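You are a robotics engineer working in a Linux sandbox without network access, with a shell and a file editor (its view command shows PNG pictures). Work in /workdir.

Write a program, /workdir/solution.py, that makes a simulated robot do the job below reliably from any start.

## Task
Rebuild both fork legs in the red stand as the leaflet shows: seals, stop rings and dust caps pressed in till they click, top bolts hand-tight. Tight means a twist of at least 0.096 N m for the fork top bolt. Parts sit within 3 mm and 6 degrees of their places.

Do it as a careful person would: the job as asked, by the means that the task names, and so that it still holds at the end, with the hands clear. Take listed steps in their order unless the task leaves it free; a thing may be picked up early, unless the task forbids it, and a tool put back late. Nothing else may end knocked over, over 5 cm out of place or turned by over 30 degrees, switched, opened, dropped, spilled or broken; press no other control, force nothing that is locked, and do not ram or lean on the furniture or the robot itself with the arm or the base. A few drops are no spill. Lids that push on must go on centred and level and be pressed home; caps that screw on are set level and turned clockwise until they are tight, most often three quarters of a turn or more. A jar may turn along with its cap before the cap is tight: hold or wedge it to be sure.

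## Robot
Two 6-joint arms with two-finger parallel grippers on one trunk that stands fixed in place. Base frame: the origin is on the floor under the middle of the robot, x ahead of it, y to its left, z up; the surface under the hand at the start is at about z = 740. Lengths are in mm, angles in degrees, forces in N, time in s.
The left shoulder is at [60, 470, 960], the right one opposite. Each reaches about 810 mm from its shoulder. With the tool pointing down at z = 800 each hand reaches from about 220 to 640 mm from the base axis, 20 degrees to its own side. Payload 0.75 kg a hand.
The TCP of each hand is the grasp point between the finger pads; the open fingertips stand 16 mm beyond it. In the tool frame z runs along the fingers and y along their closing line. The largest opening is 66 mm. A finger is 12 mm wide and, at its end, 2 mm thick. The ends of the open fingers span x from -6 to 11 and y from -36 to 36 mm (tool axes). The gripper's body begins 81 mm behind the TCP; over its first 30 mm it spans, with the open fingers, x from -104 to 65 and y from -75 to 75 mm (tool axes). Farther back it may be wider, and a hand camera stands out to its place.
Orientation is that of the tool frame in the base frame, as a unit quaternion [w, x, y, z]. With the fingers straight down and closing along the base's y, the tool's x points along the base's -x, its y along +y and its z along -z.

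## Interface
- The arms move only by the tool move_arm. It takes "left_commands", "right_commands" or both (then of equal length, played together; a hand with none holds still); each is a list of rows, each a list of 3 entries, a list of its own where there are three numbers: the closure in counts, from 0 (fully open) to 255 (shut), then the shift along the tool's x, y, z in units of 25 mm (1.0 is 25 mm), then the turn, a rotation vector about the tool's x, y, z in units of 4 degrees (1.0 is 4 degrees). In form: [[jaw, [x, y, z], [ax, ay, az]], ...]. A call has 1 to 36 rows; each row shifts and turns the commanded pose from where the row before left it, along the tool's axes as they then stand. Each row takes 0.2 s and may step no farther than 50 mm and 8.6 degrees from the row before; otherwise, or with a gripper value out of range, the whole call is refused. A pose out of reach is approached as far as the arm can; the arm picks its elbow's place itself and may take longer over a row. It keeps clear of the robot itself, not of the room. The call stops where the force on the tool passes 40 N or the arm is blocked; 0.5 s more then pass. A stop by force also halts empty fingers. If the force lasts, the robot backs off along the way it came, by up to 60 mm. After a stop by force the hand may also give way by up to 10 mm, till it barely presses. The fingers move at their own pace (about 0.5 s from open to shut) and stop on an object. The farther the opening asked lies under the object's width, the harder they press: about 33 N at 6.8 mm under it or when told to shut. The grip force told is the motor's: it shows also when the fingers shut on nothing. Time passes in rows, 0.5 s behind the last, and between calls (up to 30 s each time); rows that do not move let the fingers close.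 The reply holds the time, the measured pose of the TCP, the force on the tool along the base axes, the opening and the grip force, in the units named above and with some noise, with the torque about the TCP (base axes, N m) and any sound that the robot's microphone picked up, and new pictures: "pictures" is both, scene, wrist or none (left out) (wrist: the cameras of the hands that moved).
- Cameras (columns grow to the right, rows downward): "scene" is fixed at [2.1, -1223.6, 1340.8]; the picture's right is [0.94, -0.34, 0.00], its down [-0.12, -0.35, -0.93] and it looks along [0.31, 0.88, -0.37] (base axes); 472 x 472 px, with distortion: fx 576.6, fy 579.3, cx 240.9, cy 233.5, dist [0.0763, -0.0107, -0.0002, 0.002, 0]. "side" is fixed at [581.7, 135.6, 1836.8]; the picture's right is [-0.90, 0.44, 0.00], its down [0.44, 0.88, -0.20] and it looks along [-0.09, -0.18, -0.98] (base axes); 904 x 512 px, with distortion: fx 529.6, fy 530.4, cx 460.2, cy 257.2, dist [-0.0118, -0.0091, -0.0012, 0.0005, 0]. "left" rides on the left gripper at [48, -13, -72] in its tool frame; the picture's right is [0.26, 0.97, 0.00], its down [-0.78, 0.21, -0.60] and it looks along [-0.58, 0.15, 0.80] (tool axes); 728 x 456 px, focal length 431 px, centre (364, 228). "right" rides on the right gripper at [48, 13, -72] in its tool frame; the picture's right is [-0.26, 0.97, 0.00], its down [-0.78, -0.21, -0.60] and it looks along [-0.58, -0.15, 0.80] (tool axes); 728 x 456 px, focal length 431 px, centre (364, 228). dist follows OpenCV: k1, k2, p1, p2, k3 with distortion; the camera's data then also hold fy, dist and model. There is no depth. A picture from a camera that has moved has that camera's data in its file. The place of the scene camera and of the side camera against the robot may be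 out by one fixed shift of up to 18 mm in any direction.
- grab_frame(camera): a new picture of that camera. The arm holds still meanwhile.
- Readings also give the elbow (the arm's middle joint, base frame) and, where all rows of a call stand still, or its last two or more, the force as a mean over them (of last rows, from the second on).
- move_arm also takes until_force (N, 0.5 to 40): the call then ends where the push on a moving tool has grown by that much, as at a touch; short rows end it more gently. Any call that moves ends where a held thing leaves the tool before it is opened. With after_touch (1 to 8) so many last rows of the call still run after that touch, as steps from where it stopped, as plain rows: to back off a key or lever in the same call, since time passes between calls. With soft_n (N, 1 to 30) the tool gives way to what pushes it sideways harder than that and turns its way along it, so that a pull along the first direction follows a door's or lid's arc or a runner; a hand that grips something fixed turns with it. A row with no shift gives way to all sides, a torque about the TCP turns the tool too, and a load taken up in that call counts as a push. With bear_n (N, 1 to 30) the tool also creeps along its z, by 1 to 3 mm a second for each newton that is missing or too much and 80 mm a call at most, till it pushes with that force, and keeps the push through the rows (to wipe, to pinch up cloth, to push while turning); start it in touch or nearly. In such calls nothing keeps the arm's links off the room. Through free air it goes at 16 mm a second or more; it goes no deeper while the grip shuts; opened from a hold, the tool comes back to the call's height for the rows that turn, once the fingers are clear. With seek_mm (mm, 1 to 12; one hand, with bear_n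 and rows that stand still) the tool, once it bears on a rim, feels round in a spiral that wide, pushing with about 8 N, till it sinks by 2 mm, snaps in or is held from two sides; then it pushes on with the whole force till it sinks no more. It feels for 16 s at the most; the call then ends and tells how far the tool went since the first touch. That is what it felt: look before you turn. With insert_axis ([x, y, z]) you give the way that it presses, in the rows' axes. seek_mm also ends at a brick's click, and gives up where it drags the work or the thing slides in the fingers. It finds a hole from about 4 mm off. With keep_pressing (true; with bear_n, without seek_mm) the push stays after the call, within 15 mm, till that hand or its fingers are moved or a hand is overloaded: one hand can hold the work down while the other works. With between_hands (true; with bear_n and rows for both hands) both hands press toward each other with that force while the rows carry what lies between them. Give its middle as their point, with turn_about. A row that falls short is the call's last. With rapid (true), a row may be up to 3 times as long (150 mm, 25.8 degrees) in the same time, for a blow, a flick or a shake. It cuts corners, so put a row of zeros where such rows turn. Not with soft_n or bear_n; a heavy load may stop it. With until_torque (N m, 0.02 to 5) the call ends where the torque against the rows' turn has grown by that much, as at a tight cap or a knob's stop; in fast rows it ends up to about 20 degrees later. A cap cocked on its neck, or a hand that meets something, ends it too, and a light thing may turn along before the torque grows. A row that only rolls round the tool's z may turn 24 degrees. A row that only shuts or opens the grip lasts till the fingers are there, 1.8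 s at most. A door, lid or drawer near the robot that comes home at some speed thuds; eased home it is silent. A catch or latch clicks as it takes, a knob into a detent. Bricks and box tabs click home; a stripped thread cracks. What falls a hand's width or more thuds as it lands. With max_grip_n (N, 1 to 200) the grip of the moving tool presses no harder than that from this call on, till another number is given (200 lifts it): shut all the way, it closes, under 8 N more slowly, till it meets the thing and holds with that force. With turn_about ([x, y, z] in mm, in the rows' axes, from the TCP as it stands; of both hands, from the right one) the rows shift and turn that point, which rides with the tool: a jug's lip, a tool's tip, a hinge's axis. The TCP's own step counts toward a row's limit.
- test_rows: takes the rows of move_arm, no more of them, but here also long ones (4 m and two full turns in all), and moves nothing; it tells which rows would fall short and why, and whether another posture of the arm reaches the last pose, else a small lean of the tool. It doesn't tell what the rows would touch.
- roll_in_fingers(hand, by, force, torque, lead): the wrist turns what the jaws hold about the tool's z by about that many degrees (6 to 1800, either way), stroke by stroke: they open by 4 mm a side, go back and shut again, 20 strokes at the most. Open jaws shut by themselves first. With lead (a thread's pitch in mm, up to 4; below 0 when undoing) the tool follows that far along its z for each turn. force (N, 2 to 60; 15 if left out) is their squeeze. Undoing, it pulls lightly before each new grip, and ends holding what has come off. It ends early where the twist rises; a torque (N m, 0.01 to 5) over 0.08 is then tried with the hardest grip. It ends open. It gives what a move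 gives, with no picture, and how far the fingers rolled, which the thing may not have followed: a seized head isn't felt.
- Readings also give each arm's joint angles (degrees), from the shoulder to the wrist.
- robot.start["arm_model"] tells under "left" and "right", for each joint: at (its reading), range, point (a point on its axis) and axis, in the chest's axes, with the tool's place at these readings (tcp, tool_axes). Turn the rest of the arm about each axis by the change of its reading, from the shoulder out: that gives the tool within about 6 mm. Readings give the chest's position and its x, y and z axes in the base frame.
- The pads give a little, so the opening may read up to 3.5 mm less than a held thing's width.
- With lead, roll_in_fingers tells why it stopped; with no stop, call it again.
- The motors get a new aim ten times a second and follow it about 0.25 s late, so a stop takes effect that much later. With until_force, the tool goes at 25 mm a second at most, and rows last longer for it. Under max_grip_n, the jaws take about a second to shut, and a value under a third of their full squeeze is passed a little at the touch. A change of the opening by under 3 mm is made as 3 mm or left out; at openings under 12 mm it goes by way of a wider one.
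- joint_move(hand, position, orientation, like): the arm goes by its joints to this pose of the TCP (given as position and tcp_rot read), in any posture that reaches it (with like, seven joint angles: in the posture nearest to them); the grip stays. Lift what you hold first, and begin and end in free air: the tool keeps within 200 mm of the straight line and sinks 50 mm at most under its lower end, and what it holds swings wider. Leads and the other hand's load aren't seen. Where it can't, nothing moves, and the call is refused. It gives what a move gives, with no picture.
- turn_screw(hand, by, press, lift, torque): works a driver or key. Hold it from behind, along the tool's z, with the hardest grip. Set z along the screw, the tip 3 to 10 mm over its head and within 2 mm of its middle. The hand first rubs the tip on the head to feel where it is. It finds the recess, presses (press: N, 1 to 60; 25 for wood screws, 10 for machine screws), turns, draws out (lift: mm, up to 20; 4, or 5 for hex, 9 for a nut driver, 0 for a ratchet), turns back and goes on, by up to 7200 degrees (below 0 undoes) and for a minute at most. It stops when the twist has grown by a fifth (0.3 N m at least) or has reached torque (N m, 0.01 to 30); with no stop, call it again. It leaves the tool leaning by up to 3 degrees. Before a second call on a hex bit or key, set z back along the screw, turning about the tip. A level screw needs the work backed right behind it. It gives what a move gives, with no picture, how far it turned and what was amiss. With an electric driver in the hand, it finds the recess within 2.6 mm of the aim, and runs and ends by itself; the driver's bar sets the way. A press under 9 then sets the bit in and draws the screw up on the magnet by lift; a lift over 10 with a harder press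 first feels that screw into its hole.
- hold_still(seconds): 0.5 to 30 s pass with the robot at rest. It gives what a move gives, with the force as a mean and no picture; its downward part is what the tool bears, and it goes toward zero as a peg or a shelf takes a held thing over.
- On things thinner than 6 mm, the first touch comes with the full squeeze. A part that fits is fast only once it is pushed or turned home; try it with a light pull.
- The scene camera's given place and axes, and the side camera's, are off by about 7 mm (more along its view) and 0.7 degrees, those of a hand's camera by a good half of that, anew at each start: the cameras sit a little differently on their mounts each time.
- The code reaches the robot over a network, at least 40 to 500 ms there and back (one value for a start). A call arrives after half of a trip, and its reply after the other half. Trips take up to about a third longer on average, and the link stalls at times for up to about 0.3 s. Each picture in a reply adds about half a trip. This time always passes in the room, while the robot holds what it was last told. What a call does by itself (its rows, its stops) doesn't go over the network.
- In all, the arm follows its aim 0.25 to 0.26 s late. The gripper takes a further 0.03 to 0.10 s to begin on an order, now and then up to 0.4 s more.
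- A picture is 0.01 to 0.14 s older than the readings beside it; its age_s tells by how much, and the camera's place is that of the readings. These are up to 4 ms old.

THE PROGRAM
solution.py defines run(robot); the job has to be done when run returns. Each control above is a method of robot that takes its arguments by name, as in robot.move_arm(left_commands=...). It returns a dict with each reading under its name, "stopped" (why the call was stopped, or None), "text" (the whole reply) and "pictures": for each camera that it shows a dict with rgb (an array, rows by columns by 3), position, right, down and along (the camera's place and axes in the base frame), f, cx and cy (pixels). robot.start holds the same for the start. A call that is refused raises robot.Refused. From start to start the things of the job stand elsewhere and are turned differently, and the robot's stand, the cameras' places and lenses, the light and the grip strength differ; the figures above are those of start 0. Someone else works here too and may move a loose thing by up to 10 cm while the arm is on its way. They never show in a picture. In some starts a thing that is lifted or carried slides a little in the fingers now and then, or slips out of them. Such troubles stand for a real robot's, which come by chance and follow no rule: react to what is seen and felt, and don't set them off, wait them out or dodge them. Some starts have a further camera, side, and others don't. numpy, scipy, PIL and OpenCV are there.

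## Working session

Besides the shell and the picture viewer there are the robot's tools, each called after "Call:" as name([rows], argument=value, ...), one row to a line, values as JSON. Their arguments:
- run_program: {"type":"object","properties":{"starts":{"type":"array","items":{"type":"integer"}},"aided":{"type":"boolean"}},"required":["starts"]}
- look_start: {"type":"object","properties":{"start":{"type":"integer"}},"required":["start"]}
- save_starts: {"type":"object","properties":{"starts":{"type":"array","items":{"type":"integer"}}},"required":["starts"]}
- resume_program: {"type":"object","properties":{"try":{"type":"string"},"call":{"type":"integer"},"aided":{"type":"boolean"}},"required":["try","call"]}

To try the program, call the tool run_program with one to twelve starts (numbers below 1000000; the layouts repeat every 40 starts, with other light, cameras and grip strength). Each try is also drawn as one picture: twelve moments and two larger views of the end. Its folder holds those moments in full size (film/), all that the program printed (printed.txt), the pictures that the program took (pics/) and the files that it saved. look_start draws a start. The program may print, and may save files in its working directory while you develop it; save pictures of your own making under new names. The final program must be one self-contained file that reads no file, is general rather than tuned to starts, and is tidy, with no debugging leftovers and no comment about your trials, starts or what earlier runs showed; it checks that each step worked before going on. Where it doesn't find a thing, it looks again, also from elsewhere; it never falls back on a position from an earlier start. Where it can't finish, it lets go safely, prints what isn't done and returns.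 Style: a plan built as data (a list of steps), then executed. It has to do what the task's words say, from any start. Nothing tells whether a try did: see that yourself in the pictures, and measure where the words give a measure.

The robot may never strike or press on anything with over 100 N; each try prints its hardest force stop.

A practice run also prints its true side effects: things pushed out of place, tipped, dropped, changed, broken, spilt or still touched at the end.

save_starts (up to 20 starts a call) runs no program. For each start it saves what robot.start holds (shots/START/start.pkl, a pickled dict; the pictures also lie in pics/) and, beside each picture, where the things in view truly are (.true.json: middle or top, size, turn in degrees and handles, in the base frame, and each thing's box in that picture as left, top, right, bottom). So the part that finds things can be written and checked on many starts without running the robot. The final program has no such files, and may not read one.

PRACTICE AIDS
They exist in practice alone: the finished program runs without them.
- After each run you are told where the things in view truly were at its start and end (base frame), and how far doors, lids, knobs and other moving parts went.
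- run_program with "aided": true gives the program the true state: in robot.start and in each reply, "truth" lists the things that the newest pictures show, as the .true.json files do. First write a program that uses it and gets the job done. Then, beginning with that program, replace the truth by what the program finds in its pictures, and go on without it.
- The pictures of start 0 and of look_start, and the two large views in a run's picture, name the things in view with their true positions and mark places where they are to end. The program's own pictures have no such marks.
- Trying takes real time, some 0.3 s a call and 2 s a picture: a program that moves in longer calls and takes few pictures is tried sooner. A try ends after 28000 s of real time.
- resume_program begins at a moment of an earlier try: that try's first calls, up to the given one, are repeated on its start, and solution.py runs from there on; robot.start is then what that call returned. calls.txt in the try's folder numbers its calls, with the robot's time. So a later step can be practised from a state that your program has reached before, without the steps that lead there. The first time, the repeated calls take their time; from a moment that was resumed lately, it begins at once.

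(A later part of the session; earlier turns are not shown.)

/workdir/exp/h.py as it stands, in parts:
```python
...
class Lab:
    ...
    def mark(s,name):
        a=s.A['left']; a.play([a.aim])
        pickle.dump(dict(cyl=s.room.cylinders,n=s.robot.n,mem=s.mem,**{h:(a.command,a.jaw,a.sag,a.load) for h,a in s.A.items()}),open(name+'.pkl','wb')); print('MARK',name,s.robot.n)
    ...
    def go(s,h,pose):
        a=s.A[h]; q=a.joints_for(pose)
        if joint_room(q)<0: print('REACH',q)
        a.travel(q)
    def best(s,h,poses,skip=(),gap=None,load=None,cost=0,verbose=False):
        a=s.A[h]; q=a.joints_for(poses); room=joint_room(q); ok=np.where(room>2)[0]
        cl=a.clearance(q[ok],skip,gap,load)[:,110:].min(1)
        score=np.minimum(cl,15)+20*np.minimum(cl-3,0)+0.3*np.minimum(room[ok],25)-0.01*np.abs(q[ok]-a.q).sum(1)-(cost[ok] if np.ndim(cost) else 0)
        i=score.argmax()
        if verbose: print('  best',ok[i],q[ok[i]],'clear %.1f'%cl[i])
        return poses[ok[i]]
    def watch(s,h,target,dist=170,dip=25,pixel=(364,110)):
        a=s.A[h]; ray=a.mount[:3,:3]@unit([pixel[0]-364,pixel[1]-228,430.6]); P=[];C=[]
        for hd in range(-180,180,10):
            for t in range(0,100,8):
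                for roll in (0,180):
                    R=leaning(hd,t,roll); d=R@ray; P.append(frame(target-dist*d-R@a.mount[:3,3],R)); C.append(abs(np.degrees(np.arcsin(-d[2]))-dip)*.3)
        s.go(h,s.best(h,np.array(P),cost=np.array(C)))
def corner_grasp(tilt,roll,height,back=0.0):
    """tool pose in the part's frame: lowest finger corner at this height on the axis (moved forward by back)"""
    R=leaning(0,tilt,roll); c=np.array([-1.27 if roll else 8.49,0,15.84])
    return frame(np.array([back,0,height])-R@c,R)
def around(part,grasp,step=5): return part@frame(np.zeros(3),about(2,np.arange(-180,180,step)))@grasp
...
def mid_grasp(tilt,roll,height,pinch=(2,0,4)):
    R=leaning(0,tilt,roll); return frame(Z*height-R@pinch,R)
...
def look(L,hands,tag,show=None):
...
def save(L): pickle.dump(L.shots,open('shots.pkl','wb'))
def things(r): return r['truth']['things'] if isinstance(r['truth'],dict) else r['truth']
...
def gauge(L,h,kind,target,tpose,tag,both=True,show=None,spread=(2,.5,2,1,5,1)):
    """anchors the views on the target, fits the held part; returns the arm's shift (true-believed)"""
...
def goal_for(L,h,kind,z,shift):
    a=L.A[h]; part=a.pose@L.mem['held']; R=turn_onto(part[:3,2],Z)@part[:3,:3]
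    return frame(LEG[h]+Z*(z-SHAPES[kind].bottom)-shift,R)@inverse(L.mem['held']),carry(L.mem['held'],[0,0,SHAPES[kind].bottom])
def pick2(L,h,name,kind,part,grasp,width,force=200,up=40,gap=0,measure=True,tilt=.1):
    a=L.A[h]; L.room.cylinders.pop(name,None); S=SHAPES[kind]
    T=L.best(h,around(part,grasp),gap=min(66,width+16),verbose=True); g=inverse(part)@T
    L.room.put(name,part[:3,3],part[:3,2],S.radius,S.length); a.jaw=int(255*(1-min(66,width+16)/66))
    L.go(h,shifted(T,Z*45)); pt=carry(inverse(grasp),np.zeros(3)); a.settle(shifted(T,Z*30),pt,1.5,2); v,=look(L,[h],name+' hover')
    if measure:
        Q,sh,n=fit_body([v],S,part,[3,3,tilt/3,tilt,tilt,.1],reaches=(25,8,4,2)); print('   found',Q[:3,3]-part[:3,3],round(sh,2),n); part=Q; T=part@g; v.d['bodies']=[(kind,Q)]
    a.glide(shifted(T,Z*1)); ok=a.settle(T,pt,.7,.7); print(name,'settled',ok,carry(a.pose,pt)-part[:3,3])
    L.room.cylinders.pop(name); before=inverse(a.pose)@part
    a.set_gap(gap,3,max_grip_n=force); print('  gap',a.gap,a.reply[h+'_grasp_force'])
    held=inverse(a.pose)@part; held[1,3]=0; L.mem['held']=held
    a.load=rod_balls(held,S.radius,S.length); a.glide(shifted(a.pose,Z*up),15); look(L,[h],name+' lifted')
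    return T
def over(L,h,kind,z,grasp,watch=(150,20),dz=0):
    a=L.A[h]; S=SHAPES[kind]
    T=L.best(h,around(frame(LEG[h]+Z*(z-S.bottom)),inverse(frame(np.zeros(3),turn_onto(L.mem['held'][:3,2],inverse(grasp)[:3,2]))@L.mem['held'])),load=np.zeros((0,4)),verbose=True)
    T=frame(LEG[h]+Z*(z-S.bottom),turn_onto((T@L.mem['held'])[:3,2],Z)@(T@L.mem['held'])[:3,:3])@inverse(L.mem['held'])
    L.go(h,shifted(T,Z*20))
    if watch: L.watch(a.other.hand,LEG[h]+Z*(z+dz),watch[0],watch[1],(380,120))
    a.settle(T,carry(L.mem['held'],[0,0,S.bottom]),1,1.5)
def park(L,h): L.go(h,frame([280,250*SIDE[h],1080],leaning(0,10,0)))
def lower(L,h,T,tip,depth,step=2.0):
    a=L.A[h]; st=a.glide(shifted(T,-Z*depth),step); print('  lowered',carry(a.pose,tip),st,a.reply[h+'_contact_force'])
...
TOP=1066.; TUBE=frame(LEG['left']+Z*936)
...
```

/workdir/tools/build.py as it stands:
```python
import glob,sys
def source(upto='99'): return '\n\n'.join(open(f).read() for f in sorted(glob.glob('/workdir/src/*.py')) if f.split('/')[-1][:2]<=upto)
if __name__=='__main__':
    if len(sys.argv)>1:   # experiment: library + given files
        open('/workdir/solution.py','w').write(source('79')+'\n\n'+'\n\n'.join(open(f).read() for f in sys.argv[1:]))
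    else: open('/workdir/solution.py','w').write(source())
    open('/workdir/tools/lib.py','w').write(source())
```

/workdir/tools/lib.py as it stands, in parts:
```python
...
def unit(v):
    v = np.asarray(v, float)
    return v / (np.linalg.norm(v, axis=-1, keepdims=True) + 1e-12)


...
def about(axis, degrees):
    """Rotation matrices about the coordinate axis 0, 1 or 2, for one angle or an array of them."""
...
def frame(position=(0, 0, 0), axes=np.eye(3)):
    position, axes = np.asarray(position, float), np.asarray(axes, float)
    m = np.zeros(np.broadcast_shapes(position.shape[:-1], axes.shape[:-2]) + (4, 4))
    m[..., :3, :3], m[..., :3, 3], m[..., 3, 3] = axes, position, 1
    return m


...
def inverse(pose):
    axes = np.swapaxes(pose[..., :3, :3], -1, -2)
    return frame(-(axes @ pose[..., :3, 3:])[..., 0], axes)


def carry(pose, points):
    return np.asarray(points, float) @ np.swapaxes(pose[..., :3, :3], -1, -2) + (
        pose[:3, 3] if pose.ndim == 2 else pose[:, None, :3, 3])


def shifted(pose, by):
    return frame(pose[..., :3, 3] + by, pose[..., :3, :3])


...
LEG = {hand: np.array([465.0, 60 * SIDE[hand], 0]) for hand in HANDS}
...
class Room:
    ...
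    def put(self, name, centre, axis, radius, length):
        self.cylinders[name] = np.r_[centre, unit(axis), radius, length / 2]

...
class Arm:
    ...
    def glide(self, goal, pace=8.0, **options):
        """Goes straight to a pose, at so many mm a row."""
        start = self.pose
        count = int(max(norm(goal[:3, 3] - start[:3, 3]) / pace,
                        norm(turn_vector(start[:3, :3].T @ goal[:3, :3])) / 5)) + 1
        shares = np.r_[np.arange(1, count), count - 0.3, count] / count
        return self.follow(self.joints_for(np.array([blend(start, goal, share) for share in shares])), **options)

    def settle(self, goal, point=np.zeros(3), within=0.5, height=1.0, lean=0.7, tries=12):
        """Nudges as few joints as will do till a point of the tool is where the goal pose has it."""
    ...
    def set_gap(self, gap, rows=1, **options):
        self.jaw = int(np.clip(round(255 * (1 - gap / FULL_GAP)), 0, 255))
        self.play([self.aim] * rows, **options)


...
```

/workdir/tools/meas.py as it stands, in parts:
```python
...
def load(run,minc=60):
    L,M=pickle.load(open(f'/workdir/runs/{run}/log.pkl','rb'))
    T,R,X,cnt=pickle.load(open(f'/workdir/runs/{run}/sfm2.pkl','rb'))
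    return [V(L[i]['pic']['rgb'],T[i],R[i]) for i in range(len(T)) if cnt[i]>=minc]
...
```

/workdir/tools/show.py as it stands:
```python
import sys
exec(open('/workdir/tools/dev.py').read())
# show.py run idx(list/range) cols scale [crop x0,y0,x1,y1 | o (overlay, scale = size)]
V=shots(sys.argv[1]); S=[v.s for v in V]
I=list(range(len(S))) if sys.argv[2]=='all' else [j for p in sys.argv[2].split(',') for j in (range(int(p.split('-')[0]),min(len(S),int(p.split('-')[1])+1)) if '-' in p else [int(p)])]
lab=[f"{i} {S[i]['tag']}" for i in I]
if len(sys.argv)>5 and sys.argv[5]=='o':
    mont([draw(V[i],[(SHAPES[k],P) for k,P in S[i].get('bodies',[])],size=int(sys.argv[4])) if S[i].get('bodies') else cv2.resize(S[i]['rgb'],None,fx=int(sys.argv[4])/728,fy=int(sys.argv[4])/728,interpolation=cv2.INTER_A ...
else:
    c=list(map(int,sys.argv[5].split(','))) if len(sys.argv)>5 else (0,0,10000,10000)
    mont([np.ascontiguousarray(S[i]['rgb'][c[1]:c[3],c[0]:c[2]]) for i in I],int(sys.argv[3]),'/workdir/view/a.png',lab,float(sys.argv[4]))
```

Call:
resume_program(try="028_start0", call=377, aided=true)

```text
start 0: the program ran to its end; ended at 1164 s after 53 calls; force stops 0; side effects: none; picture: runs/029_start0/film.png
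truly, at the start (base frame, mm): backing washer middle [327.0, 135.0, 764.0], turned -90.0 degrees; chrome fork tube middle [564.0, 225.0, 768.0], turned 0.0 degrees; damper rod middle [394.0, 180.0, 761.0], turned 0.0 degrees; short fork spring middle [504.0, 200.0, 764.0], turned 0.0 degrees; spring spacer middle [312.0, 63.0, 762.0], turned -65.0 degrees; backing washer middle [327.0, -135.0, 764.0], turned -90.0 degrees; chrome fork tube middle [564.0, -225.0, 768.0], turned -180.0 degrees; damper rod middle [394.0, -180.0, 761.0], turned 180.0 degrees; short fork spring middle [504.0, -200.0, 764.0], turned 180.0 degrees; spring spacer middle [389.0, -430.0, 753.0], turned 122.0 degrees; fork oil seal middle [499.0, 313.0, 754.0], turned -107.0 degrees; wire stop ring middle [327.0, 270.0, 764.0], turned -90.0 degrees; fork dust cap middle [281.0, 209.0, 754.0], turned 61.0 degrees; fork top bolt middle [442.0, 270.0, 761.0], turned -159.0 degrees; fork oil seal middle [277.0, -294.0, 750.0], turned -59.0 degrees; wire stop ring middle [327.0, -270.0, 764.0], turned -90.0 degrees
truly, at the end (base frame, mm): chrome fork tube middle [465.0, 60.0, 936.0], turned 123.0 degrees; damper rod middle [465.0, 60.0, 856.0], turned -152.0 degrees; short fork spring middle [504.0, 200.0, 764.0], turned 0.0 degrees; spring spacer middle [312.0, 63.0, 762.0], turned -65.0 degrees; backing washer middle [327.0, -135.0, 764.0], turned -90.0 degrees; chrome fork tube middle [564.0, -225.0, 768.0], turned 180.0 degrees; damper rod middle [394.0, -180.0, 761.0], turned 180.0 degrees; short fork spring middle [504.0, -200.0, 764.0], turned 180.0 degrees; spring spacer middle [389.0, -430.0, 753.0], turned 122.0 degrees; fork dust cap middle [465.0, 60.0, 964.0], turned 117.0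 degrees; fork top bolt middle [442.0, 270.0, 761.0], turned -160.0 degrees; fork oil seal middle [277.0, -294.0, 750.0], turned -59.0 degrees; wire stop ring middle [327.0, -270.0, 764.0], turned -90.0 degrees; fork dust cap middle [305.0, -439.0, 749.0], turned -173.0 degrees; fork top bolt middle [440.0, -202.0, 761.0], turned 87.0 degrees; fork stand middle [465.0, 0.0, 855.0], turned -90.0 degrees
  best 13 [-60.37  19.21  62.01  51.7   65.61 119.44] clear 40.0
  1 damper over [('rod', [462.0, 60.0, 1120.0], 5, 160.0)]
   anchor [ 0.09  0.21 -0.26] 0.73 72
   anchor [ 0.45 -0.18  0.16] 0.68 113
   part moved [-6.77  0.98 -1.41] share 0.72 229 tip [ 458.74   60.54 1070.74] axis [ 4.37 -1.14 57.12]
  3 damper over [('rod', [466.0, 60.0, 1119.0], 1, 161.0)]
   anchor [-0.32 -0.08  0.15] 0.86 88
   anchor [ 0.21 -0.23  0.09] 0.67 103
   part moved [-0.82 -0.32  0.39] share 0.63 202 tip [ 464.9    59.34 1068.98] axis [ 0.9   0.07 57.29]
  lowered [466.03  58.17 987.36] None [6.8, -14.3, 4.2]
  5 damper in [('rod', [466.0, 59.0, 1037.0], 1, 161.0)]
   anchor [-0.44 -0.24 -0.37] 0.71 52
   anchor [ 0.38  0.18 -0.07] 0.61 94
   part moved [ 1.28  0.02 -0.47] share 0.54 187 tip [467.64  58.51 987.16] axis [-0.93  0.14 57.29]
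MARK damper_in 412
[ 467.31   60.31 1066.89]
  7 off 2 [('rod', [467.0, 60.0, 1028.0], 1, 161.0)]
   > 426 heard: thud
  9 free [('rod', [465.0, 60.0, 856.0], 0, -152.0)]
  11 free [('rod', [465.0, 60.0, 856.0], 0, -152.0)]
MARK damper_free 430
```

```bash
cd /workdir; cat tools/truths.py; ls shots/0 shots/0/pics; python3 - <<'E'
import json,glob,numpy as np
out=[]
for k in range(40):
    T=[]
    for f in glob.glob(f'shots/{k}/pics/*.true.json'):
        d=json.load(open(f)); T+=d['things'] if isinstance(d,dict) else d
    t=[x for x in T if 'chrome' in x['name']][0]; c=t['centre']; dx=c[0]-564; dy=c[1]-(225 if c[1]>0 else -225)
    D=[[round(np.hypot(465+dx-60,s*60+dy-h*470)) for h in (1,-1)] for s in (1,-1)]
    out.append(f"{k}:({dx:.0f},{dy:.0f}) L{D[0]} R{D[1]}")
for i in range(0,40,4): print('   '.join(out[i:i+4]))
E
```

```text
import json,glob,pickle,sys
import numpy as np
def truth(s):
    out=[]
    for f in sorted(glob.glob(f'/workdir/shots/{s}/pics/*.true.json')):
        for t in json.load(open(f))['things']:
            if not any(o['name']==t['name'] and o['centre']==t['centre'] for o in out): out.append(t)
    return out
if __name__=='__main__':
    for s in map(int,sys.argv[1:]):
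        st=pickle.load(open(f'/workdir/shots/{s}/start.pkl','rb'))
        print('==',s,list(st['pictures']),st['left_position'],st['right_position'],st['chest position'],st['chest axes'])
        for t in sorted(truth(s),key=lambda t:(t['name'],t['centre'][1])):
            print('  ',t['name'],t['centre'],t['size'],t['yaw'],t['tilt'],t['foot_top_z'],{k:v for k,v in t.items() if k not in('name','centre','size','yaw','tilt','foot_top_z','box')} or '')
shots/0:
pics
start.pkl

shots/0/pics:
000_left.json
000_left.png
000_left.true.json
000_right.json
000_right.png
000_right.true.json
000_scene.json
000_scene.png
000_scene.true.json
000_side.json
000_side.png
000_side.true.json
0:(0,0) L[576, 667] R[667, 576]   1:(0,-100) L[651, 591] R[749, 510]   2:(0,0) L[576, 667] R[667, 576]   3:(0,0) L[576, 667] R[667, 576]
4:(50,-100) L[683, 626] R[777, 551]   5:(50,50) L[580, 737] R[661, 647]   6:(100,0) L[650, 732] R[732, 650]   7:(0,-50) L[613, 628] R[707, 542]
8:(50,-50) L[647, 661] R[737, 580]   9:(0,-50) L[613, 628] R[707, 542]   10:(150,-50) L[721, 734] R[803, 662]   11:(50,-100) L[683, 626] R[777, 551]
12:(50,-50) L[647, 661] R[737, 580]   13:(0,-100) L[651, 591] R[749, 510]   14:(0,-100) L[651, 591] R[749, 510]   15:(0,0) L[576, 667] R[667, 576]
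16:(50,-50) L[647, 661] R[737, 580]   17:(0,-50) L[613, 628] R[707, 542]   18:(0,0) L[576, 667] R[667, 576]   19:(0,50) L[542, 707] R[628, 613]
20:(0,-100) L[651, 591] R[749, 510]   21:(50,-100) L[683, 626] R[777, 551]   22:(150,-50) L[721, 734] R[803, 662]   23:(0,0) L[576, 667] R[667, 576]
24:(50,0) L[612, 699] R[699, 612]   25:(0,0) L[576, 667] R[667, 576]   26:(50,-50) L[647, 661] R[737, 580]   27:(100,0) L[650, 732] R[732, 650]
28:(100,-50) L[683, 697] R[769, 620]   29:(100,-100) L[718, 663] R[807, 593]   30:(100,-50) L[683, 697] R[769, 620]   31:(0,0) L[576, 667] R[667, 576]
32:(0,0) L[576, 667] R[667, 576]   33:(50,50) L[580, 737] R[661, 647]   34:(50,50) L[580, 737] R[661, 647]   35:(100,0) L[650, 732] R[732, 650]
36:(0,0) L[576, 667] R[667, 576]   37:(0,-100) L[651, 591] R[749, 510]   38:(0,-50) L[613, 628] R[707, 542]   39:(50,50) L[580, 737] R[661, 647]
```

```bash
cd /workdir; python3 - <<'E'
s=open('exp/h.py').read()
s=s.replace("T=L.best(h,around(part,grasp),gap=min(66,width+16),verbose=True); g=inverse(part)@T","C=around(part,grasp); T=L.best(h,C,gap=min(66,width+16),verbose=True,cost=np.abs(C[:,2,1])*200*(abs(part[2,2])<.5)); g=inverse(part)@T")
open('exp/h.py','w').write(s)
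E
cat > exp/e15.py <<'E'
def run(robot):
    L=Lab(robot,'/workdir/runs/029_start0/damper_free.pkl'); a=L.A['left']; h='left'
    a.glide(shifted(a.pose,Z*30),15); park(L,'right')
    part=frame([504,200,764],about(0,-90)); g=mid_grasp(60,180,18,(2,0,8))
    pick2(L,h,'left spring','spring',part,g,19,up=60,tilt=.5)
    over(L,h,'spring',TOP+6,g,(140,15),0)
    for k in range(2):
        s=gauge(L,h,'spring','top',TUBE,'spring over',show='spring'); T,tip=goal_for(L,h,'spring',TOP+3,s); a.settle(T,tip,.6,1.5)
    L.mark('spring_over')
    lower(L,h,T,tip,60,5); look(L,[h,'right'],'in','spring')
    a.set_gap(34,2); look(L,[h,'right'],'free','spring'); a.load=np.zeros((0,4)); a.glide(shifted(a.pose,Z*60),15); look(L,[h,'right'],'up','spring')
    park(L,'right'); L.room.put('left spacer',(312,63,762),Z,10,26)
    g=corner_grasp(50,180,0,2)
    pick2(L,h,'left spacer','spacer',frame([312,63,762]),g,20,up=60,tilt=.5)
    over(L,h,'spacer',TOP+6,g,(140,15),0)
    for k in range(2):
        s=gauge(L,h,'spacer','top',TUBE,'spacer over',show='spacer'); T,tip=goal_for(L,h,'spacer',TOP+2,s); a.settle(T,tip,.5,1.)
    L.mem['T']=T; L.mark('spacer_over')
E
python3 tools/build.py exp/h.py exp/e15.py
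```

```text
(no output)
```

Call:
resume_program(try="029_start0", call=430, aided=true)

```text
start 0: the program ran to its end; ended at 1373 s after 84 calls; force stops 0; side effects: fork spacer is still touched; picture: runs/030_start0/film.png
truly, at the start (base frame, mm): backing washer middle [327.0, 135.0, 764.0], turned -90.0 degrees; chrome fork tube middle [564.0, 225.0, 768.0], turned 0.0 degrees; damper rod middle [394.0, 180.0, 761.0], turned 0.0 degrees; short fork spring middle [504.0, 200.0, 764.0], turned 0.0 degrees; spring spacer middle [312.0, 63.0, 762.0], turned -65.0 degrees; backing washer middle [327.0, -135.0, 764.0], turned -90.0 degrees; chrome fork tube middle [564.0, -225.0, 768.0], turned -180.0 degrees; damper rod middle [394.0, -180.0, 761.0], turned 180.0 degrees; short fork spring middle [504.0, -200.0, 764.0], turned 180.0 degrees; spring spacer middle [389.0, -430.0, 753.0], turned 122.0 degrees; fork oil seal middle [499.0, 313.0, 754.0], turned -107.0 degrees; wire stop ring middle [327.0, 270.0, 764.0], turned -90.0 degrees; fork dust cap middle [281.0, 209.0, 754.0], turned 61.0 degrees; fork top bolt middle [442.0, 270.0, 761.0], turned -159.0 degrees; fork oil seal middle [277.0, -294.0, 750.0], turned -59.0 degrees; wire stop ring middle [327.0, -270.0, 764.0], turned -90.0 degrees
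truly, at the end (base frame, mm): chrome fork tube middle [465.0, 60.0, 936.0], turned 123.0 degrees; damper rod middle [465.0, 60.0, 856.0], turned -152.0 degrees; short fork spring middle [504.0, 204.0, 764.0], turned 0.0 degrees; spring spacer middle [464.0, 59.0, 1082.0], turned -75.0 degrees; backing washer middle [327.0, -135.0, 764.0], turned -90.0 degrees; chrome fork tube middle [564.0, -225.0, 768.0], turned 180.0 degrees; damper rod middle [394.0, -180.0, 761.0], turned 180.0 degrees; short fork spring middle [504.0, -200.0, 764.0], turned 180.0 degrees; spring spacer middle [389.0, -430.0, 753.0], turned 122.0 degrees; fork dust cap middle [465.0, 60.0, 964.0], turned 117.0 degrees; fork top bolt middle [442.0, 270.0, 761.0], turned -160.0 degrees; fork oil seal middle [277.0, -294.0, 750.0], turned -59.0 degrees; wire stop ring middle [327.0, -270.0, 764.0], turned -90.0 degrees; fork dust cap middle [305.0, -439.0, 749.0], turned -173.0 degrees; fork top bolt middle [440.0, -202.0, 761.0], turned 87.0 degrees; fork stand middle [465.0, 0.0, 855.0], turned -90.0 degrees
  best 54 [-18.92  42.04  89.07 -40.    47.15 101.32] clear 40.7
   found [ 0.15  2.87 -0.15] 0.63 85
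left spring settled True [ 0.06 -0.02  0.66]
  gap 17.7 33.5
   > 440 stopped in row 7 (left hand): the held thing left the tool; the commanded pose is now the measured one
  best 15 [-57.63  13.97  73.28  48.34  52.44 123.45] clear 40.0
  3 spring over []
   anchor [0. 0. 0.] 0.0 0
   anchor [ 0.23 -0.53  0.18] 0.67 110
   part moved [ 1.94  0.7  -1.44] share 0.39 85 tip [ 467.64   61.37 1070.17] axis [-2.18 -0.81 57.25]
  5 spring over []
   anchor [0. 0. 0.] 0.0 0
   anchor [ 0.74 -0.15 -0.09] 0.66 93
   part moved [-1.88 -0.33 -3.31] share 0.41 92 tip [ 463.55   59.26 1065.59] axis [ 1.73 -0.21 57.27]
MARK spring_over 468
  lowered [ 465.09   61.45 1009.36] None [2.3, -4.1, 0.6]
  7 in []
  9 free []
  11 up []
  best 22 [ -52.23   32.54  125.72 -150.52   30.57  -11.72] clear 14.0
   found [-0.69 -0.18  0.  ] 0.98 224
left spacer settled True [ 0.16 -0.53  0.09]
  gap 18.8 32.9
  best 34 [ -33.87   19.19   70.48  -39.83   59.09 -120.01] clear 40.0
  15 spacer over [('spacer', [465.0, 59.0, 1086.0], 1, -75.0)]
   anchor [ 0.22  1.24 -0.06] 0.68 51
   anchor [0.02 1.33 0.5 ] 0.81 127
   part moved [-0.55 -0.47  0.61] share 0.89 254 tip [ 464.59   58.58 1072.72] axis [ 0.45 -0.1  57.3 ]
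  17 spacer over [('spacer', [464.0, 60.0, 1082.0], 1, -75.0)]
   anchor [-0.88 -0.84  0.23] 0.79 55
   anchor [0.06 1.2  0.25] 0.87 120
   part moved [-0.09 -0.29 -0.53] share 0.85 243 tip [ 465.2    61.43 1067.94] axis [-0.18 -0.12 57.3 ]
MARK spacer_over 514
```

```bash
cd /workdir; sed -n 3,14p runs/030_start0/log.txt | cut -c1-190; OMP_NUM_THREADS=1 timeout 60 python3 tools/show.py 030_start0 0,1,12,13,16,17 3 0.6
```

```text
433 move_arm {'left_commands': 31} 1180.5 [([503.0, 216.7, 816.6], [-4.9, 1.0, 0.9], [-0.09, -0.01, 0.04], 34.2, 0.1)] None []
434 move_arm {'left_commands': 5} 1182.5 [([502.1, 217.8, 801.4], [-4.0, 1.1, -2.7], [-0.08, -0.29, 0.25], 34.2, 0.0)] None []
435 move_arm {'left_commands': 1, 'pictures': 'wrist'} 1183.6 [([502.2, 217.7, 801.6], [-3.4, 1.3, -1.8], [-0.06, -0.3, 0.24], 34.2, 0.0)] None []
436 move_arm {'left_commands': 9} 1186.7 [([503.1, 220.1, 774.1], [0.0, 0.1, -2.2], [-0.06, -0.11, 0.15], 34.2, 0.1)] None []
437 move_arm {'left_commands': 5} 1188.6 [([502.5, 220.4, 772.6], [2.1, -0.8, 0.6], [0.06, 0.19, -0.12], 34.2, 0.1)] None []
438 move_arm {'left_commands': 5} 1190.8 [([502.8, 221.7, 772.2], [1.0, 0.0, -1.7], [0.06, 0.17, -0.14], 34.2, 0.1)] None []
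439 move_arm {'left_commands': 3, 'max_grip_n': 200} 1192.5 [([502.7, 220.4, 772.3], [5.8, -1.0, 0.4], [-0.06, 0.32, -0.23], 17.7, 33.5)] None []
440 move_arm {'left_commands': 10} 1195.2 [([501.6, 221.4, 825.0], [-0.1, -0.3, 0.4], [-0.08, 0.22, -0.03], 0.0, 23.8)] stopped in row 7 (left hand): the held thing left the tool; the comman
441 move_arm {'left_commands': 1, 'pictures': 'wrist'} 1196.3 [([501.6, 221.4, 825.0], [-0.1, 0.9, 0.5], [-0.05, 0.19, -0.07], 0.0, 24.3)] None []
442 move_arm {'left_commands': 33} 1205.1 [([457.6, 60.1, 1170.0], [6.7, -15.1, 7.3], [0.27, 0.1, 0.33], 0.0, 23.7)] None []
443 move_arm {'right_commands': 26} 1211.8 [([450.3, 4.2, 1075.9], [-5.5, -5.1, -2.6], [0.14, 0.0, 0.03], 66.0, 0.1)] None []
444 move_arm {'left_commands': 5} 1213.7 [([458.0, 62.5, 1155.5], [1.4, -2.5, 1.1], [-0.13, 0.08, -0.06], 0.0, 24.0)] None []
```

View /workdir/view/a.png

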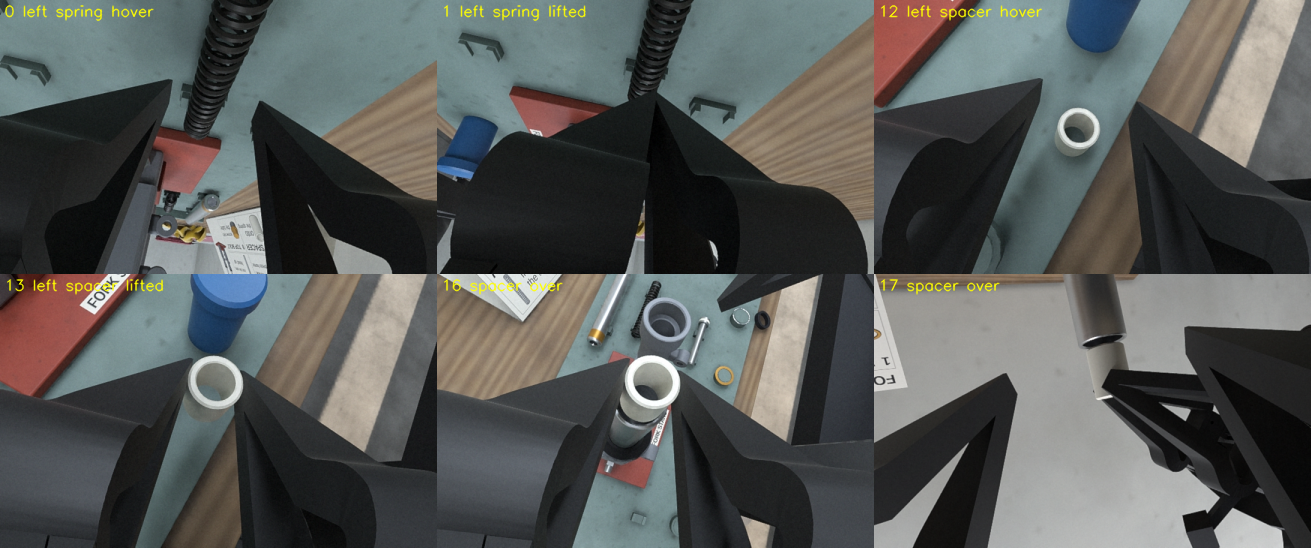

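```bash
cd /workdir; cat > exp/e15.py <<'E'
def run(robot):
    L=Lab(robot,'/workdir/runs/029_start0/damper_free.pkl'); a=L.A['left']; h='left'
    a.glide(shifted(a.pose,Z*30),15); park(L,'right')
    part=frame([504,200,764],about(0,-90)); g=mid_grasp(60,180,18,(2,0,8))
    pick2(L,h,'left spring','spring',part,g,19,up=3,tilt=.5)
    for k in range(4):
        a.glide(shifted(a.pose,Z*12),6); look(L,[h],'up'); print(a.gap,[(t['centre'],t['tilt']) for t in things(a.reply) if 'fork spring' in t['name'] and t['centre'][1]>0])
    if a.gap<10: return
    over(L,h,'spring',TOP+6,g,(140,15),0)
    for k in range(2):
        s=gauge(L,h,'spring','top',TUBE,'spring over',show='spring'); T,tip=goal_for(L,h,'spring',TOP+3,s); a.settle(T,tip,.6,1.5)
    L.mark('spring_over')
    lower(L,h,T,tip,60,5); look(L,[h,'right'],'in','spring')
    a.set_gap(34,2); look(L,[h,'right'],'free','spring'); a.load=np.zeros((0,4)); a.glide(shifted(a.pose,Z*60),15); look(L,[h,'right'],'up','spring')
    L.mark('spring_in')
E
python3 tools/build.py exp/h.py exp/e15.py
```

```text
(no output)
```

Call:
resume_program(try="029_start0", call=430, aided=true)

```text
start 0: the program ran to its end; ended at 1294 s after 55 calls; force stops 0; side effects: none; picture: runs/031_start0/film.png
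truly, at the start (base frame, mm): backing washer middle [327.0, 135.0, 764.0], turned -90.0 degrees; chrome fork tube middle [564.0, 225.0, 768.0], turned 0.0 degrees; damper rod middle [394.0, 180.0, 761.0], turned 0.0 degrees; short fork spring middle [504.0, 200.0, 764.0], turned 0.0 degrees; spring spacer middle [312.0, 63.0, 762.0], turned -65.0 degrees; backing washer middle [327.0, -135.0, 764.0], turned -90.0 degrees; chrome fork tube middle [564.0, -225.0, 768.0], turned -180.0 degrees; damper rod middle [394.0, -180.0, 761.0], turned 180.0 degrees; short fork spring middle [504.0, -200.0, 764.0], turned 180.0 degrees; spring spacer middle [389.0, -430.0, 753.0], turned 122.0 degrees; fork oil seal middle [499.0, 313.0, 754.0], turned -107.0 degrees; wire stop ring middle [327.0, 270.0, 764.0], turned -90.0 degrees; fork dust cap middle [281.0, 209.0, 754.0], turned 61.0 degrees; fork top bolt middle [442.0, 270.0, 761.0], turned -159.0 degrees; fork oil seal middle [277.0, -294.0, 750.0], turned -59.0 degrees; wire stop ring middle [327.0, -270.0, 764.0], turned -90.0 degrees
truly, at the end (base frame, mm): chrome fork tube middle [465.0, 60.0, 936.0], turned 123.0 degrees; short fork spring middle [465.0, 61.0, 966.0], turned 163.0 degrees; spring spacer middle [312.0, 63.0, 762.0], turned -65.0 degrees; backing washer middle [327.0, -135.0, 764.0], turned -90.0 degrees; chrome fork tube middle [564.0, -225.0, 768.0], turned 180.0 degrees; damper rod middle [394.0, -180.0, 761.0], turned 180.0 degrees; short fork spring middle [504.0, -200.0, 764.0], turned 180.0 degrees; spring spacer middle [389.0, -430.0, 753.0], turned 122.0 degrees; fork dust cap middle [465.0, 60.0, 964.0], turned 117.0 degrees; fork top bolt middle [442.0, 270.0, 761.0], turned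 -160.0 degrees; fork oil seal middle [277.0, -294.0, 750.0], turned -59.0 degrees; wire stop ring middle [327.0, -270.0, 764.0], turned -90.0 degrees; fork dust cap middle [305.0, -439.0, 749.0], turned -173.0 degrees; fork top bolt middle [440.0, -202.0, 761.0], turned 87.0 degrees; fork stand middle [465.0, 0.0, 855.0], turned -90.0 degrees; seal driver middle [336.0, -7.0, 780.0], turned -90.0 degrees
  best 54 [-18.92  42.04  89.07 -40.    47.15 101.32] clear 40.7
   found [ 0.61  1.03 -0.13] 0.65 87
left spring settled True [-0.42  0.06  0.32]
  gap 17.6 32.8
17.6 [([503.0, 200.0, 774.0], 89)]
17.6 [([504.0, 200.0, 785.0], 89)]
17.6 [([503.0, 200.0, 796.0], 89)]
17.6 [([503.0, 199.0, 809.0], 90)]
  best 15 [-57.72  14.21  72.74  48.45  53.01 123.31] clear 40.0
  7 spring over [('spring', [464.0, 60.0, 1133.0], 1, 166.0)]
   anchor [-0.1   0.31  0.06] 0.82 68
   anchor [ 0.1  -0.9   0.32] 0.72 119
   part moved [-2.62  1.38 -0.01] share 0.47 130 tip [ 462.53   61.93 1072.99] axis [ 1.16 -1.42 57.27]
  9 spring over [('spring', [467.0, 61.0, 1127.0], 1, 166.0)]
   anchor [-0.68  0.15 -0.05] 0.74 61
   anchor [ 0.63  0.05 -0.18] 0.75 104
   part moved [-1.37  1.08 -3.32] share 0.56 157 tip [ 464.31   61.79 1064.62] axis [ 2.1  -1.01 57.25]
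MARK spring_over 478
  lowered [ 463.78   60.13 1009.47] None [-0.7, 1.3, -1.8]
  11 in [('spring', [464.0, 60.0, 1072.0], 2, 166.0)]
   > 481 heard: thud
  13 free [('spring', [465.0, 61.0, 966.0], 0, 163.0)]
  15 up [('spring', [465.0, 61.0, 966.0], 0, 163.0)]
MARK spring_in 485
```

```bash
cd /workdir; cat > exp/e16.py <<'E'
def run(robot):
    L=Lab(robot,'/workdir/runs/031_start0/spring_in.pkl'); a=L.A['left']; h='left'
    park(L,'right'); L.room.put('left spacer',(312,63,762),Z,10,26)
    g=corner_grasp(50,180,0,2)
    pick2(L,h,'left spacer','spacer',frame([312,63,762]),g,20,up=60,tilt=.5)
    over(L,h,'spacer',TOP+6,g,(140,15),0)
    for k in range(2):
        s=gauge(L,h,'spacer','top',TUBE,'spacer over',show='spacer'); T,tip=goal_for(L,h,'spacer',TOP+2,s); a.settle(T,tip,.5,1.)
    L.mem['T']=T; L.mark('spacer_over')
    for off in ([2.5,0,0],[0,2.5,0],[-1.5,0,0],[0,-1.5,0]):
        a.settle(shifted(T,off),tip,.4,1.5); print('off',carry(a.pose,tip)+s-LEG[h]); lower(L,h,shifted(T,off),tip,9,2); look(L,[h,'right'],'in','spacer')
        a.glide(T,3)
    a.settle(T,tip,.4,1.5); lower(L,h,T,tip,9,2)
    a.set_gap(34,2); look(L,[h,'right'],'free','spacer'); a.load=np.zeros((0,4)); a.glide(shifted(a.pose,Z*40),15); look(L,[h,'right'],'up','spacer')
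    L.mark('spacer_in')
E
python3 tools/build.py exp/h.py exp/e16.py
```

```text
(no output)
```

Call:
resume_program(try="031_start0", call=485, aided=true)

```text
start 0: the program ran to its end; ended at 1452 s after 68 calls; force stops 0; side effects: none; picture: runs/032_start0/film.png
truly, at the start (base frame, mm): backing washer middle [327.0, 135.0, 764.0], turned -90.0 degrees; chrome fork tube middle [564.0, 225.0, 768.0], turned 0.0 degrees; damper rod middle [394.0, 180.0, 761.0], turned 0.0 degrees; short fork spring middle [504.0, 200.0, 764.0], turned 0.0 degrees; spring spacer middle [312.0, 63.0, 762.0], turned -65.0 degrees; backing washer middle [327.0, -135.0, 764.0], turned -90.0 degrees; chrome fork tube middle [564.0, -225.0, 768.0], turned -180.0 degrees; damper rod middle [394.0, -180.0, 761.0], turned 180.0 degrees; short fork spring middle [504.0, -200.0, 764.0], turned 180.0 degrees; spring spacer middle [389.0, -430.0, 753.0], turned 122.0 degrees; fork oil seal middle [499.0, 313.0, 754.0], turned -107.0 degrees; wire stop ring middle [327.0, 270.0, 764.0], turned -90.0 degrees; fork dust cap middle [281.0, 209.0, 754.0], turned 61.0 degrees; fork top bolt middle [442.0, 270.0, 761.0], turned -159.0 degrees; fork oil seal middle [277.0, -294.0, 750.0], turned -59.0 degrees; wire stop ring middle [327.0, -270.0, 764.0], turned -90.0 degrees
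truly, at the end (base frame, mm): chrome fork tube middle [465.0, 60.0, 936.0], turned 124.0 degrees; short fork spring middle [465.0, 61.0, 966.0], turned 163.0 degrees; spring spacer middle [465.0, 60.0, 1039.0], turned -72.0 degrees; backing washer middle [327.0, -135.0, 764.0], turned -90.0 degrees; chrome fork tube middle [564.0, -225.0, 768.0], turned 180.0 degrees; damper rod middle [394.0, -180.0, 761.0], turned 180.0 degrees; short fork spring middle [504.0, -200.0, 764.0], turned 180.0 degrees; spring spacer middle [389.0, -430.0, 753.0], turned 122.0 degrees; fork dust cap middle [465.0, 60.0, 964.0], turned 117.0 degrees; fork top bolt middle [442.0, 270.0, 761.0], turned -160.0 degrees; fork oil seal middle [277.0, -294.0, 750.0], turned -59.0 degrees; wire stop ring middle [327.0, -270.0, 764.0], turned -90.0 degrees; fork dust cap middle [305.0, -439.0, 749.0], turned -173.0 degrees; fork top bolt middle [440.0, -202.0, 761.0], turned 87.0 degrees; fork stand middle [465.0, 0.0, 855.0], turned -90.0 degrees; seal driver middle [336.0, -7.0, 780.0], turned -90.0 degrees
  best 22 [ -52.23   32.54  125.72 -150.52   30.57  -11.72] clear 14.0
   found [-0.67 -0.31 -0.05] 0.98 225
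left spacer settled True [-0.39 -0.42 -0.14]
  gap 18.8 33.4
  best 34 [ -33.88   19.09   70.71  -39.8    58.89 -120.06] clear 40.0
  3 spacer over [('spacer', [465.0, 59.0, 1084.0], 1, -75.0)]
   anchor [-0.32  0.61  0.06] 0.76 58
   anchor [-0.06  1.38  0.14] 0.87 135
   part moved [-0.53 -0.43  0.58] share 0.86 242 tip [ 465.39   58.78 1071.2 ] axis [ 0.26 -0.31 57.3 ]
  5 spacer over [('spacer', [465.0, 60.0, 1081.0], 0, -74.0)]
   anchor [-0.3   0.52  0.08] 0.87 61
   anchor [0.04 1.24 0.1 ] 0.86 118
   part moved [0.03 0.06 0.31] share 0.84 246 tip [ 464.97   60.06 1068.52] axis [ 0.27  0.3  57.3 ]
MARK spacer_over 517
off [   2.18    0.22 1067.34]
  lowered [ 466.7    59.61 1064.61] None [12.1, -6.3, 9.8]
  7 in [('spacer', [467.0, 59.0, 1077.0], 0, -74.0)]
off [   0.07    2.29 1067.61]
  lowered [ 464.56   62.43 1059.22] None [-8.7, 3.3, -7.2]
  9 in [('spacer', [465.0, 62.0, 1072.0], 0, -74.0)]
off [  -1.3    -0.04 1068.62]
  lowered [ 463.51   60.71 1059.49] None [-2.7, 1.4, -4.3]
  11 in [('spacer', [463.0, 60.0, 1072.0], 1, -74.0)]
off [   0.2    -1.71 1068.81]
  lowered [ 466.14   58.82 1065.  ] None [11.0, -4.3, 8.6]
  13 in [('spacer', [466.0, 59.0, 1078.0], 0, -74.0)]
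  lowered [ 464.82   62.3  1056.31] None [-1.9, 2.2, -3.2]
  15 free [('spacer', [465.0, 60.0, 1039.0], 0, -72.0)]
  17 up [('spacer', [465.0, 60.0, 1039.0], 0, -72.0)]
MARK spacer_in 553
```

```bash
cd /workdir; cat > exp/e17.py <<'E'
def run(robot):
    L=Lab(robot,'/workdir/runs/032_start0/spacer_in.pkl'); a=L.A['left']; h='left'
    park(L,'right'); part=frame([442,270,761.5]); L.room.put('left bolt',part[:3,3],Z,13,25)
    for k in ('left tube','left spring','left damper'): L.room.cylinders.pop(k,None)
    g=corner_grasp(55,0,3,1); C=around(part,g); T=L.best(h,C,gap=36,verbose=True); a.jaw=110
    for d in (Z*60,Z*30,Z*15-25*unit(T[:3,2]*[1,1,0])):
        L.go(h,shifted(T,d)); v,=look(L,[h],'bolt'); v.d['bodies']=[('bolt',part)]
    L.watch(h,part[:3,3],90,80,(380,120)); v,=look(L,[h],'bolt'); v.d['bodies']=[('bolt',part)]
    L.watch(h,part[:3,3],90,25,(380,120)); v,=look(L,[h],'bolt'); v.d['bodies']=[('bolt',part)]; save(L)
    print([t for t in things(a.reply) if 'bolt' in t['name']])
    L.mark('bolt_seen')
E
python3 tools/build.py exp/h.py exp/e17.py
```

```text
(no output)
```

Call:
resume_program(try="032_start0", call=553, aided=true)

```text
start 0: the program ran to its end; ended at 1489 s after 12 calls; force stops 0; side effects: none; picture: runs/033_start0/film.png
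truly, at the start (base frame, mm): backing washer middle [327.0, 135.0, 764.0], turned -90.0 degrees; chrome fork tube middle [564.0, 225.0, 768.0], turned 0.0 degrees; damper rod middle [394.0, 180.0, 761.0], turned 0.0 degrees; short fork spring middle [504.0, 200.0, 764.0], turned 0.0 degrees; spring spacer middle [312.0, 63.0, 762.0], turned -65.0 degrees; backing washer middle [327.0, -135.0, 764.0], turned -90.0 degrees; chrome fork tube middle [564.0, -225.0, 768.0], turned -180.0 degrees; damper rod middle [394.0, -180.0, 761.0], turned 180.0 degrees; short fork spring middle [504.0, -200.0, 764.0], turned 180.0 degrees; spring spacer middle [389.0, -430.0, 753.0], turned 122.0 degrees; fork oil seal middle [499.0, 313.0, 754.0], turned -107.0 degrees; wire stop ring middle [327.0, 270.0, 764.0], turned -90.0 degrees; fork dust cap middle [281.0, 209.0, 754.0], turned 61.0 degrees; fork top bolt middle [442.0, 270.0, 761.0], turned -159.0 degrees; fork oil seal middle [277.0, -294.0, 750.0], turned -59.0 degrees; wire stop ring middle [327.0, -270.0, 764.0], turned -90.0 degrees
truly, at the end (base frame, mm): chrome fork tube middle [465.0, 60.0, 936.0], turned 124.0 degrees; short fork spring middle [465.0, 61.0, 966.0], turned 163.0 degrees; spring spacer middle [465.0, 60.0, 1039.0], turned -72.0 degrees; backing washer middle [327.0, -135.0, 764.0], turned -90.0 degrees; chrome fork tube middle [564.0, -225.0, 768.0], turned 180.0 degrees; damper rod middle [394.0, -180.0, 761.0], turned 180.0 degrees; short fork spring middle [504.0, -200.0, 764.0], turned 180.0 degrees; spring spacer middle [389.0, -430.0, 753.0], turned 122.0 degrees; fork dust cap middle [465.0, 60.0, 964.0], turned 117.0 degrees; fork top bolt middle [442.0, 270.0, 761.0], turned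 -160.0 degrees; fork oil seal middle [277.0, -294.0, 750.0], turned -59.0 degrees; wire stop ring middle [327.0, -270.0, 764.0], turned -90.0 degrees; fork dust cap middle [305.0, -439.0, 749.0], turned -173.0 degrees; fork top bolt middle [440.0, -202.0, 761.0], turned 87.0 degrees; fork stand middle [465.0, 0.0, 855.0], turned -90.0 degrees; fork job board middle [445.0, 0.0, 754.0], turned -90.0 degrees
  best 44 [ -50.96   40.47  107.26   69.92   61.96 -140.76] clear 18.8
[{'name': 'fork top bolt', 'centre': [442.0, 270.0, 761.0], 'size': [26.0, 26.0, 25.0], 'yaw': -160.0, 'tilt': 0, 'foot_top_z': [749.0, 774.0]}, {'name': 'fork top bolt', 'centre': [440.0, -202.0, 761.0], 'size': [26.0, 26.0, 25.0], 'yaw': 87.0, 'tilt': 0, 'foot_top_z': [749.0, 774.0]}]
MARK bolt_seen 565
```

```bash
cd /workdir; OMP_NUM_THREADS=1 timeout 60 python3 tools/show.py 033_start0 all 3 420 o
```

```text
(no output)
```

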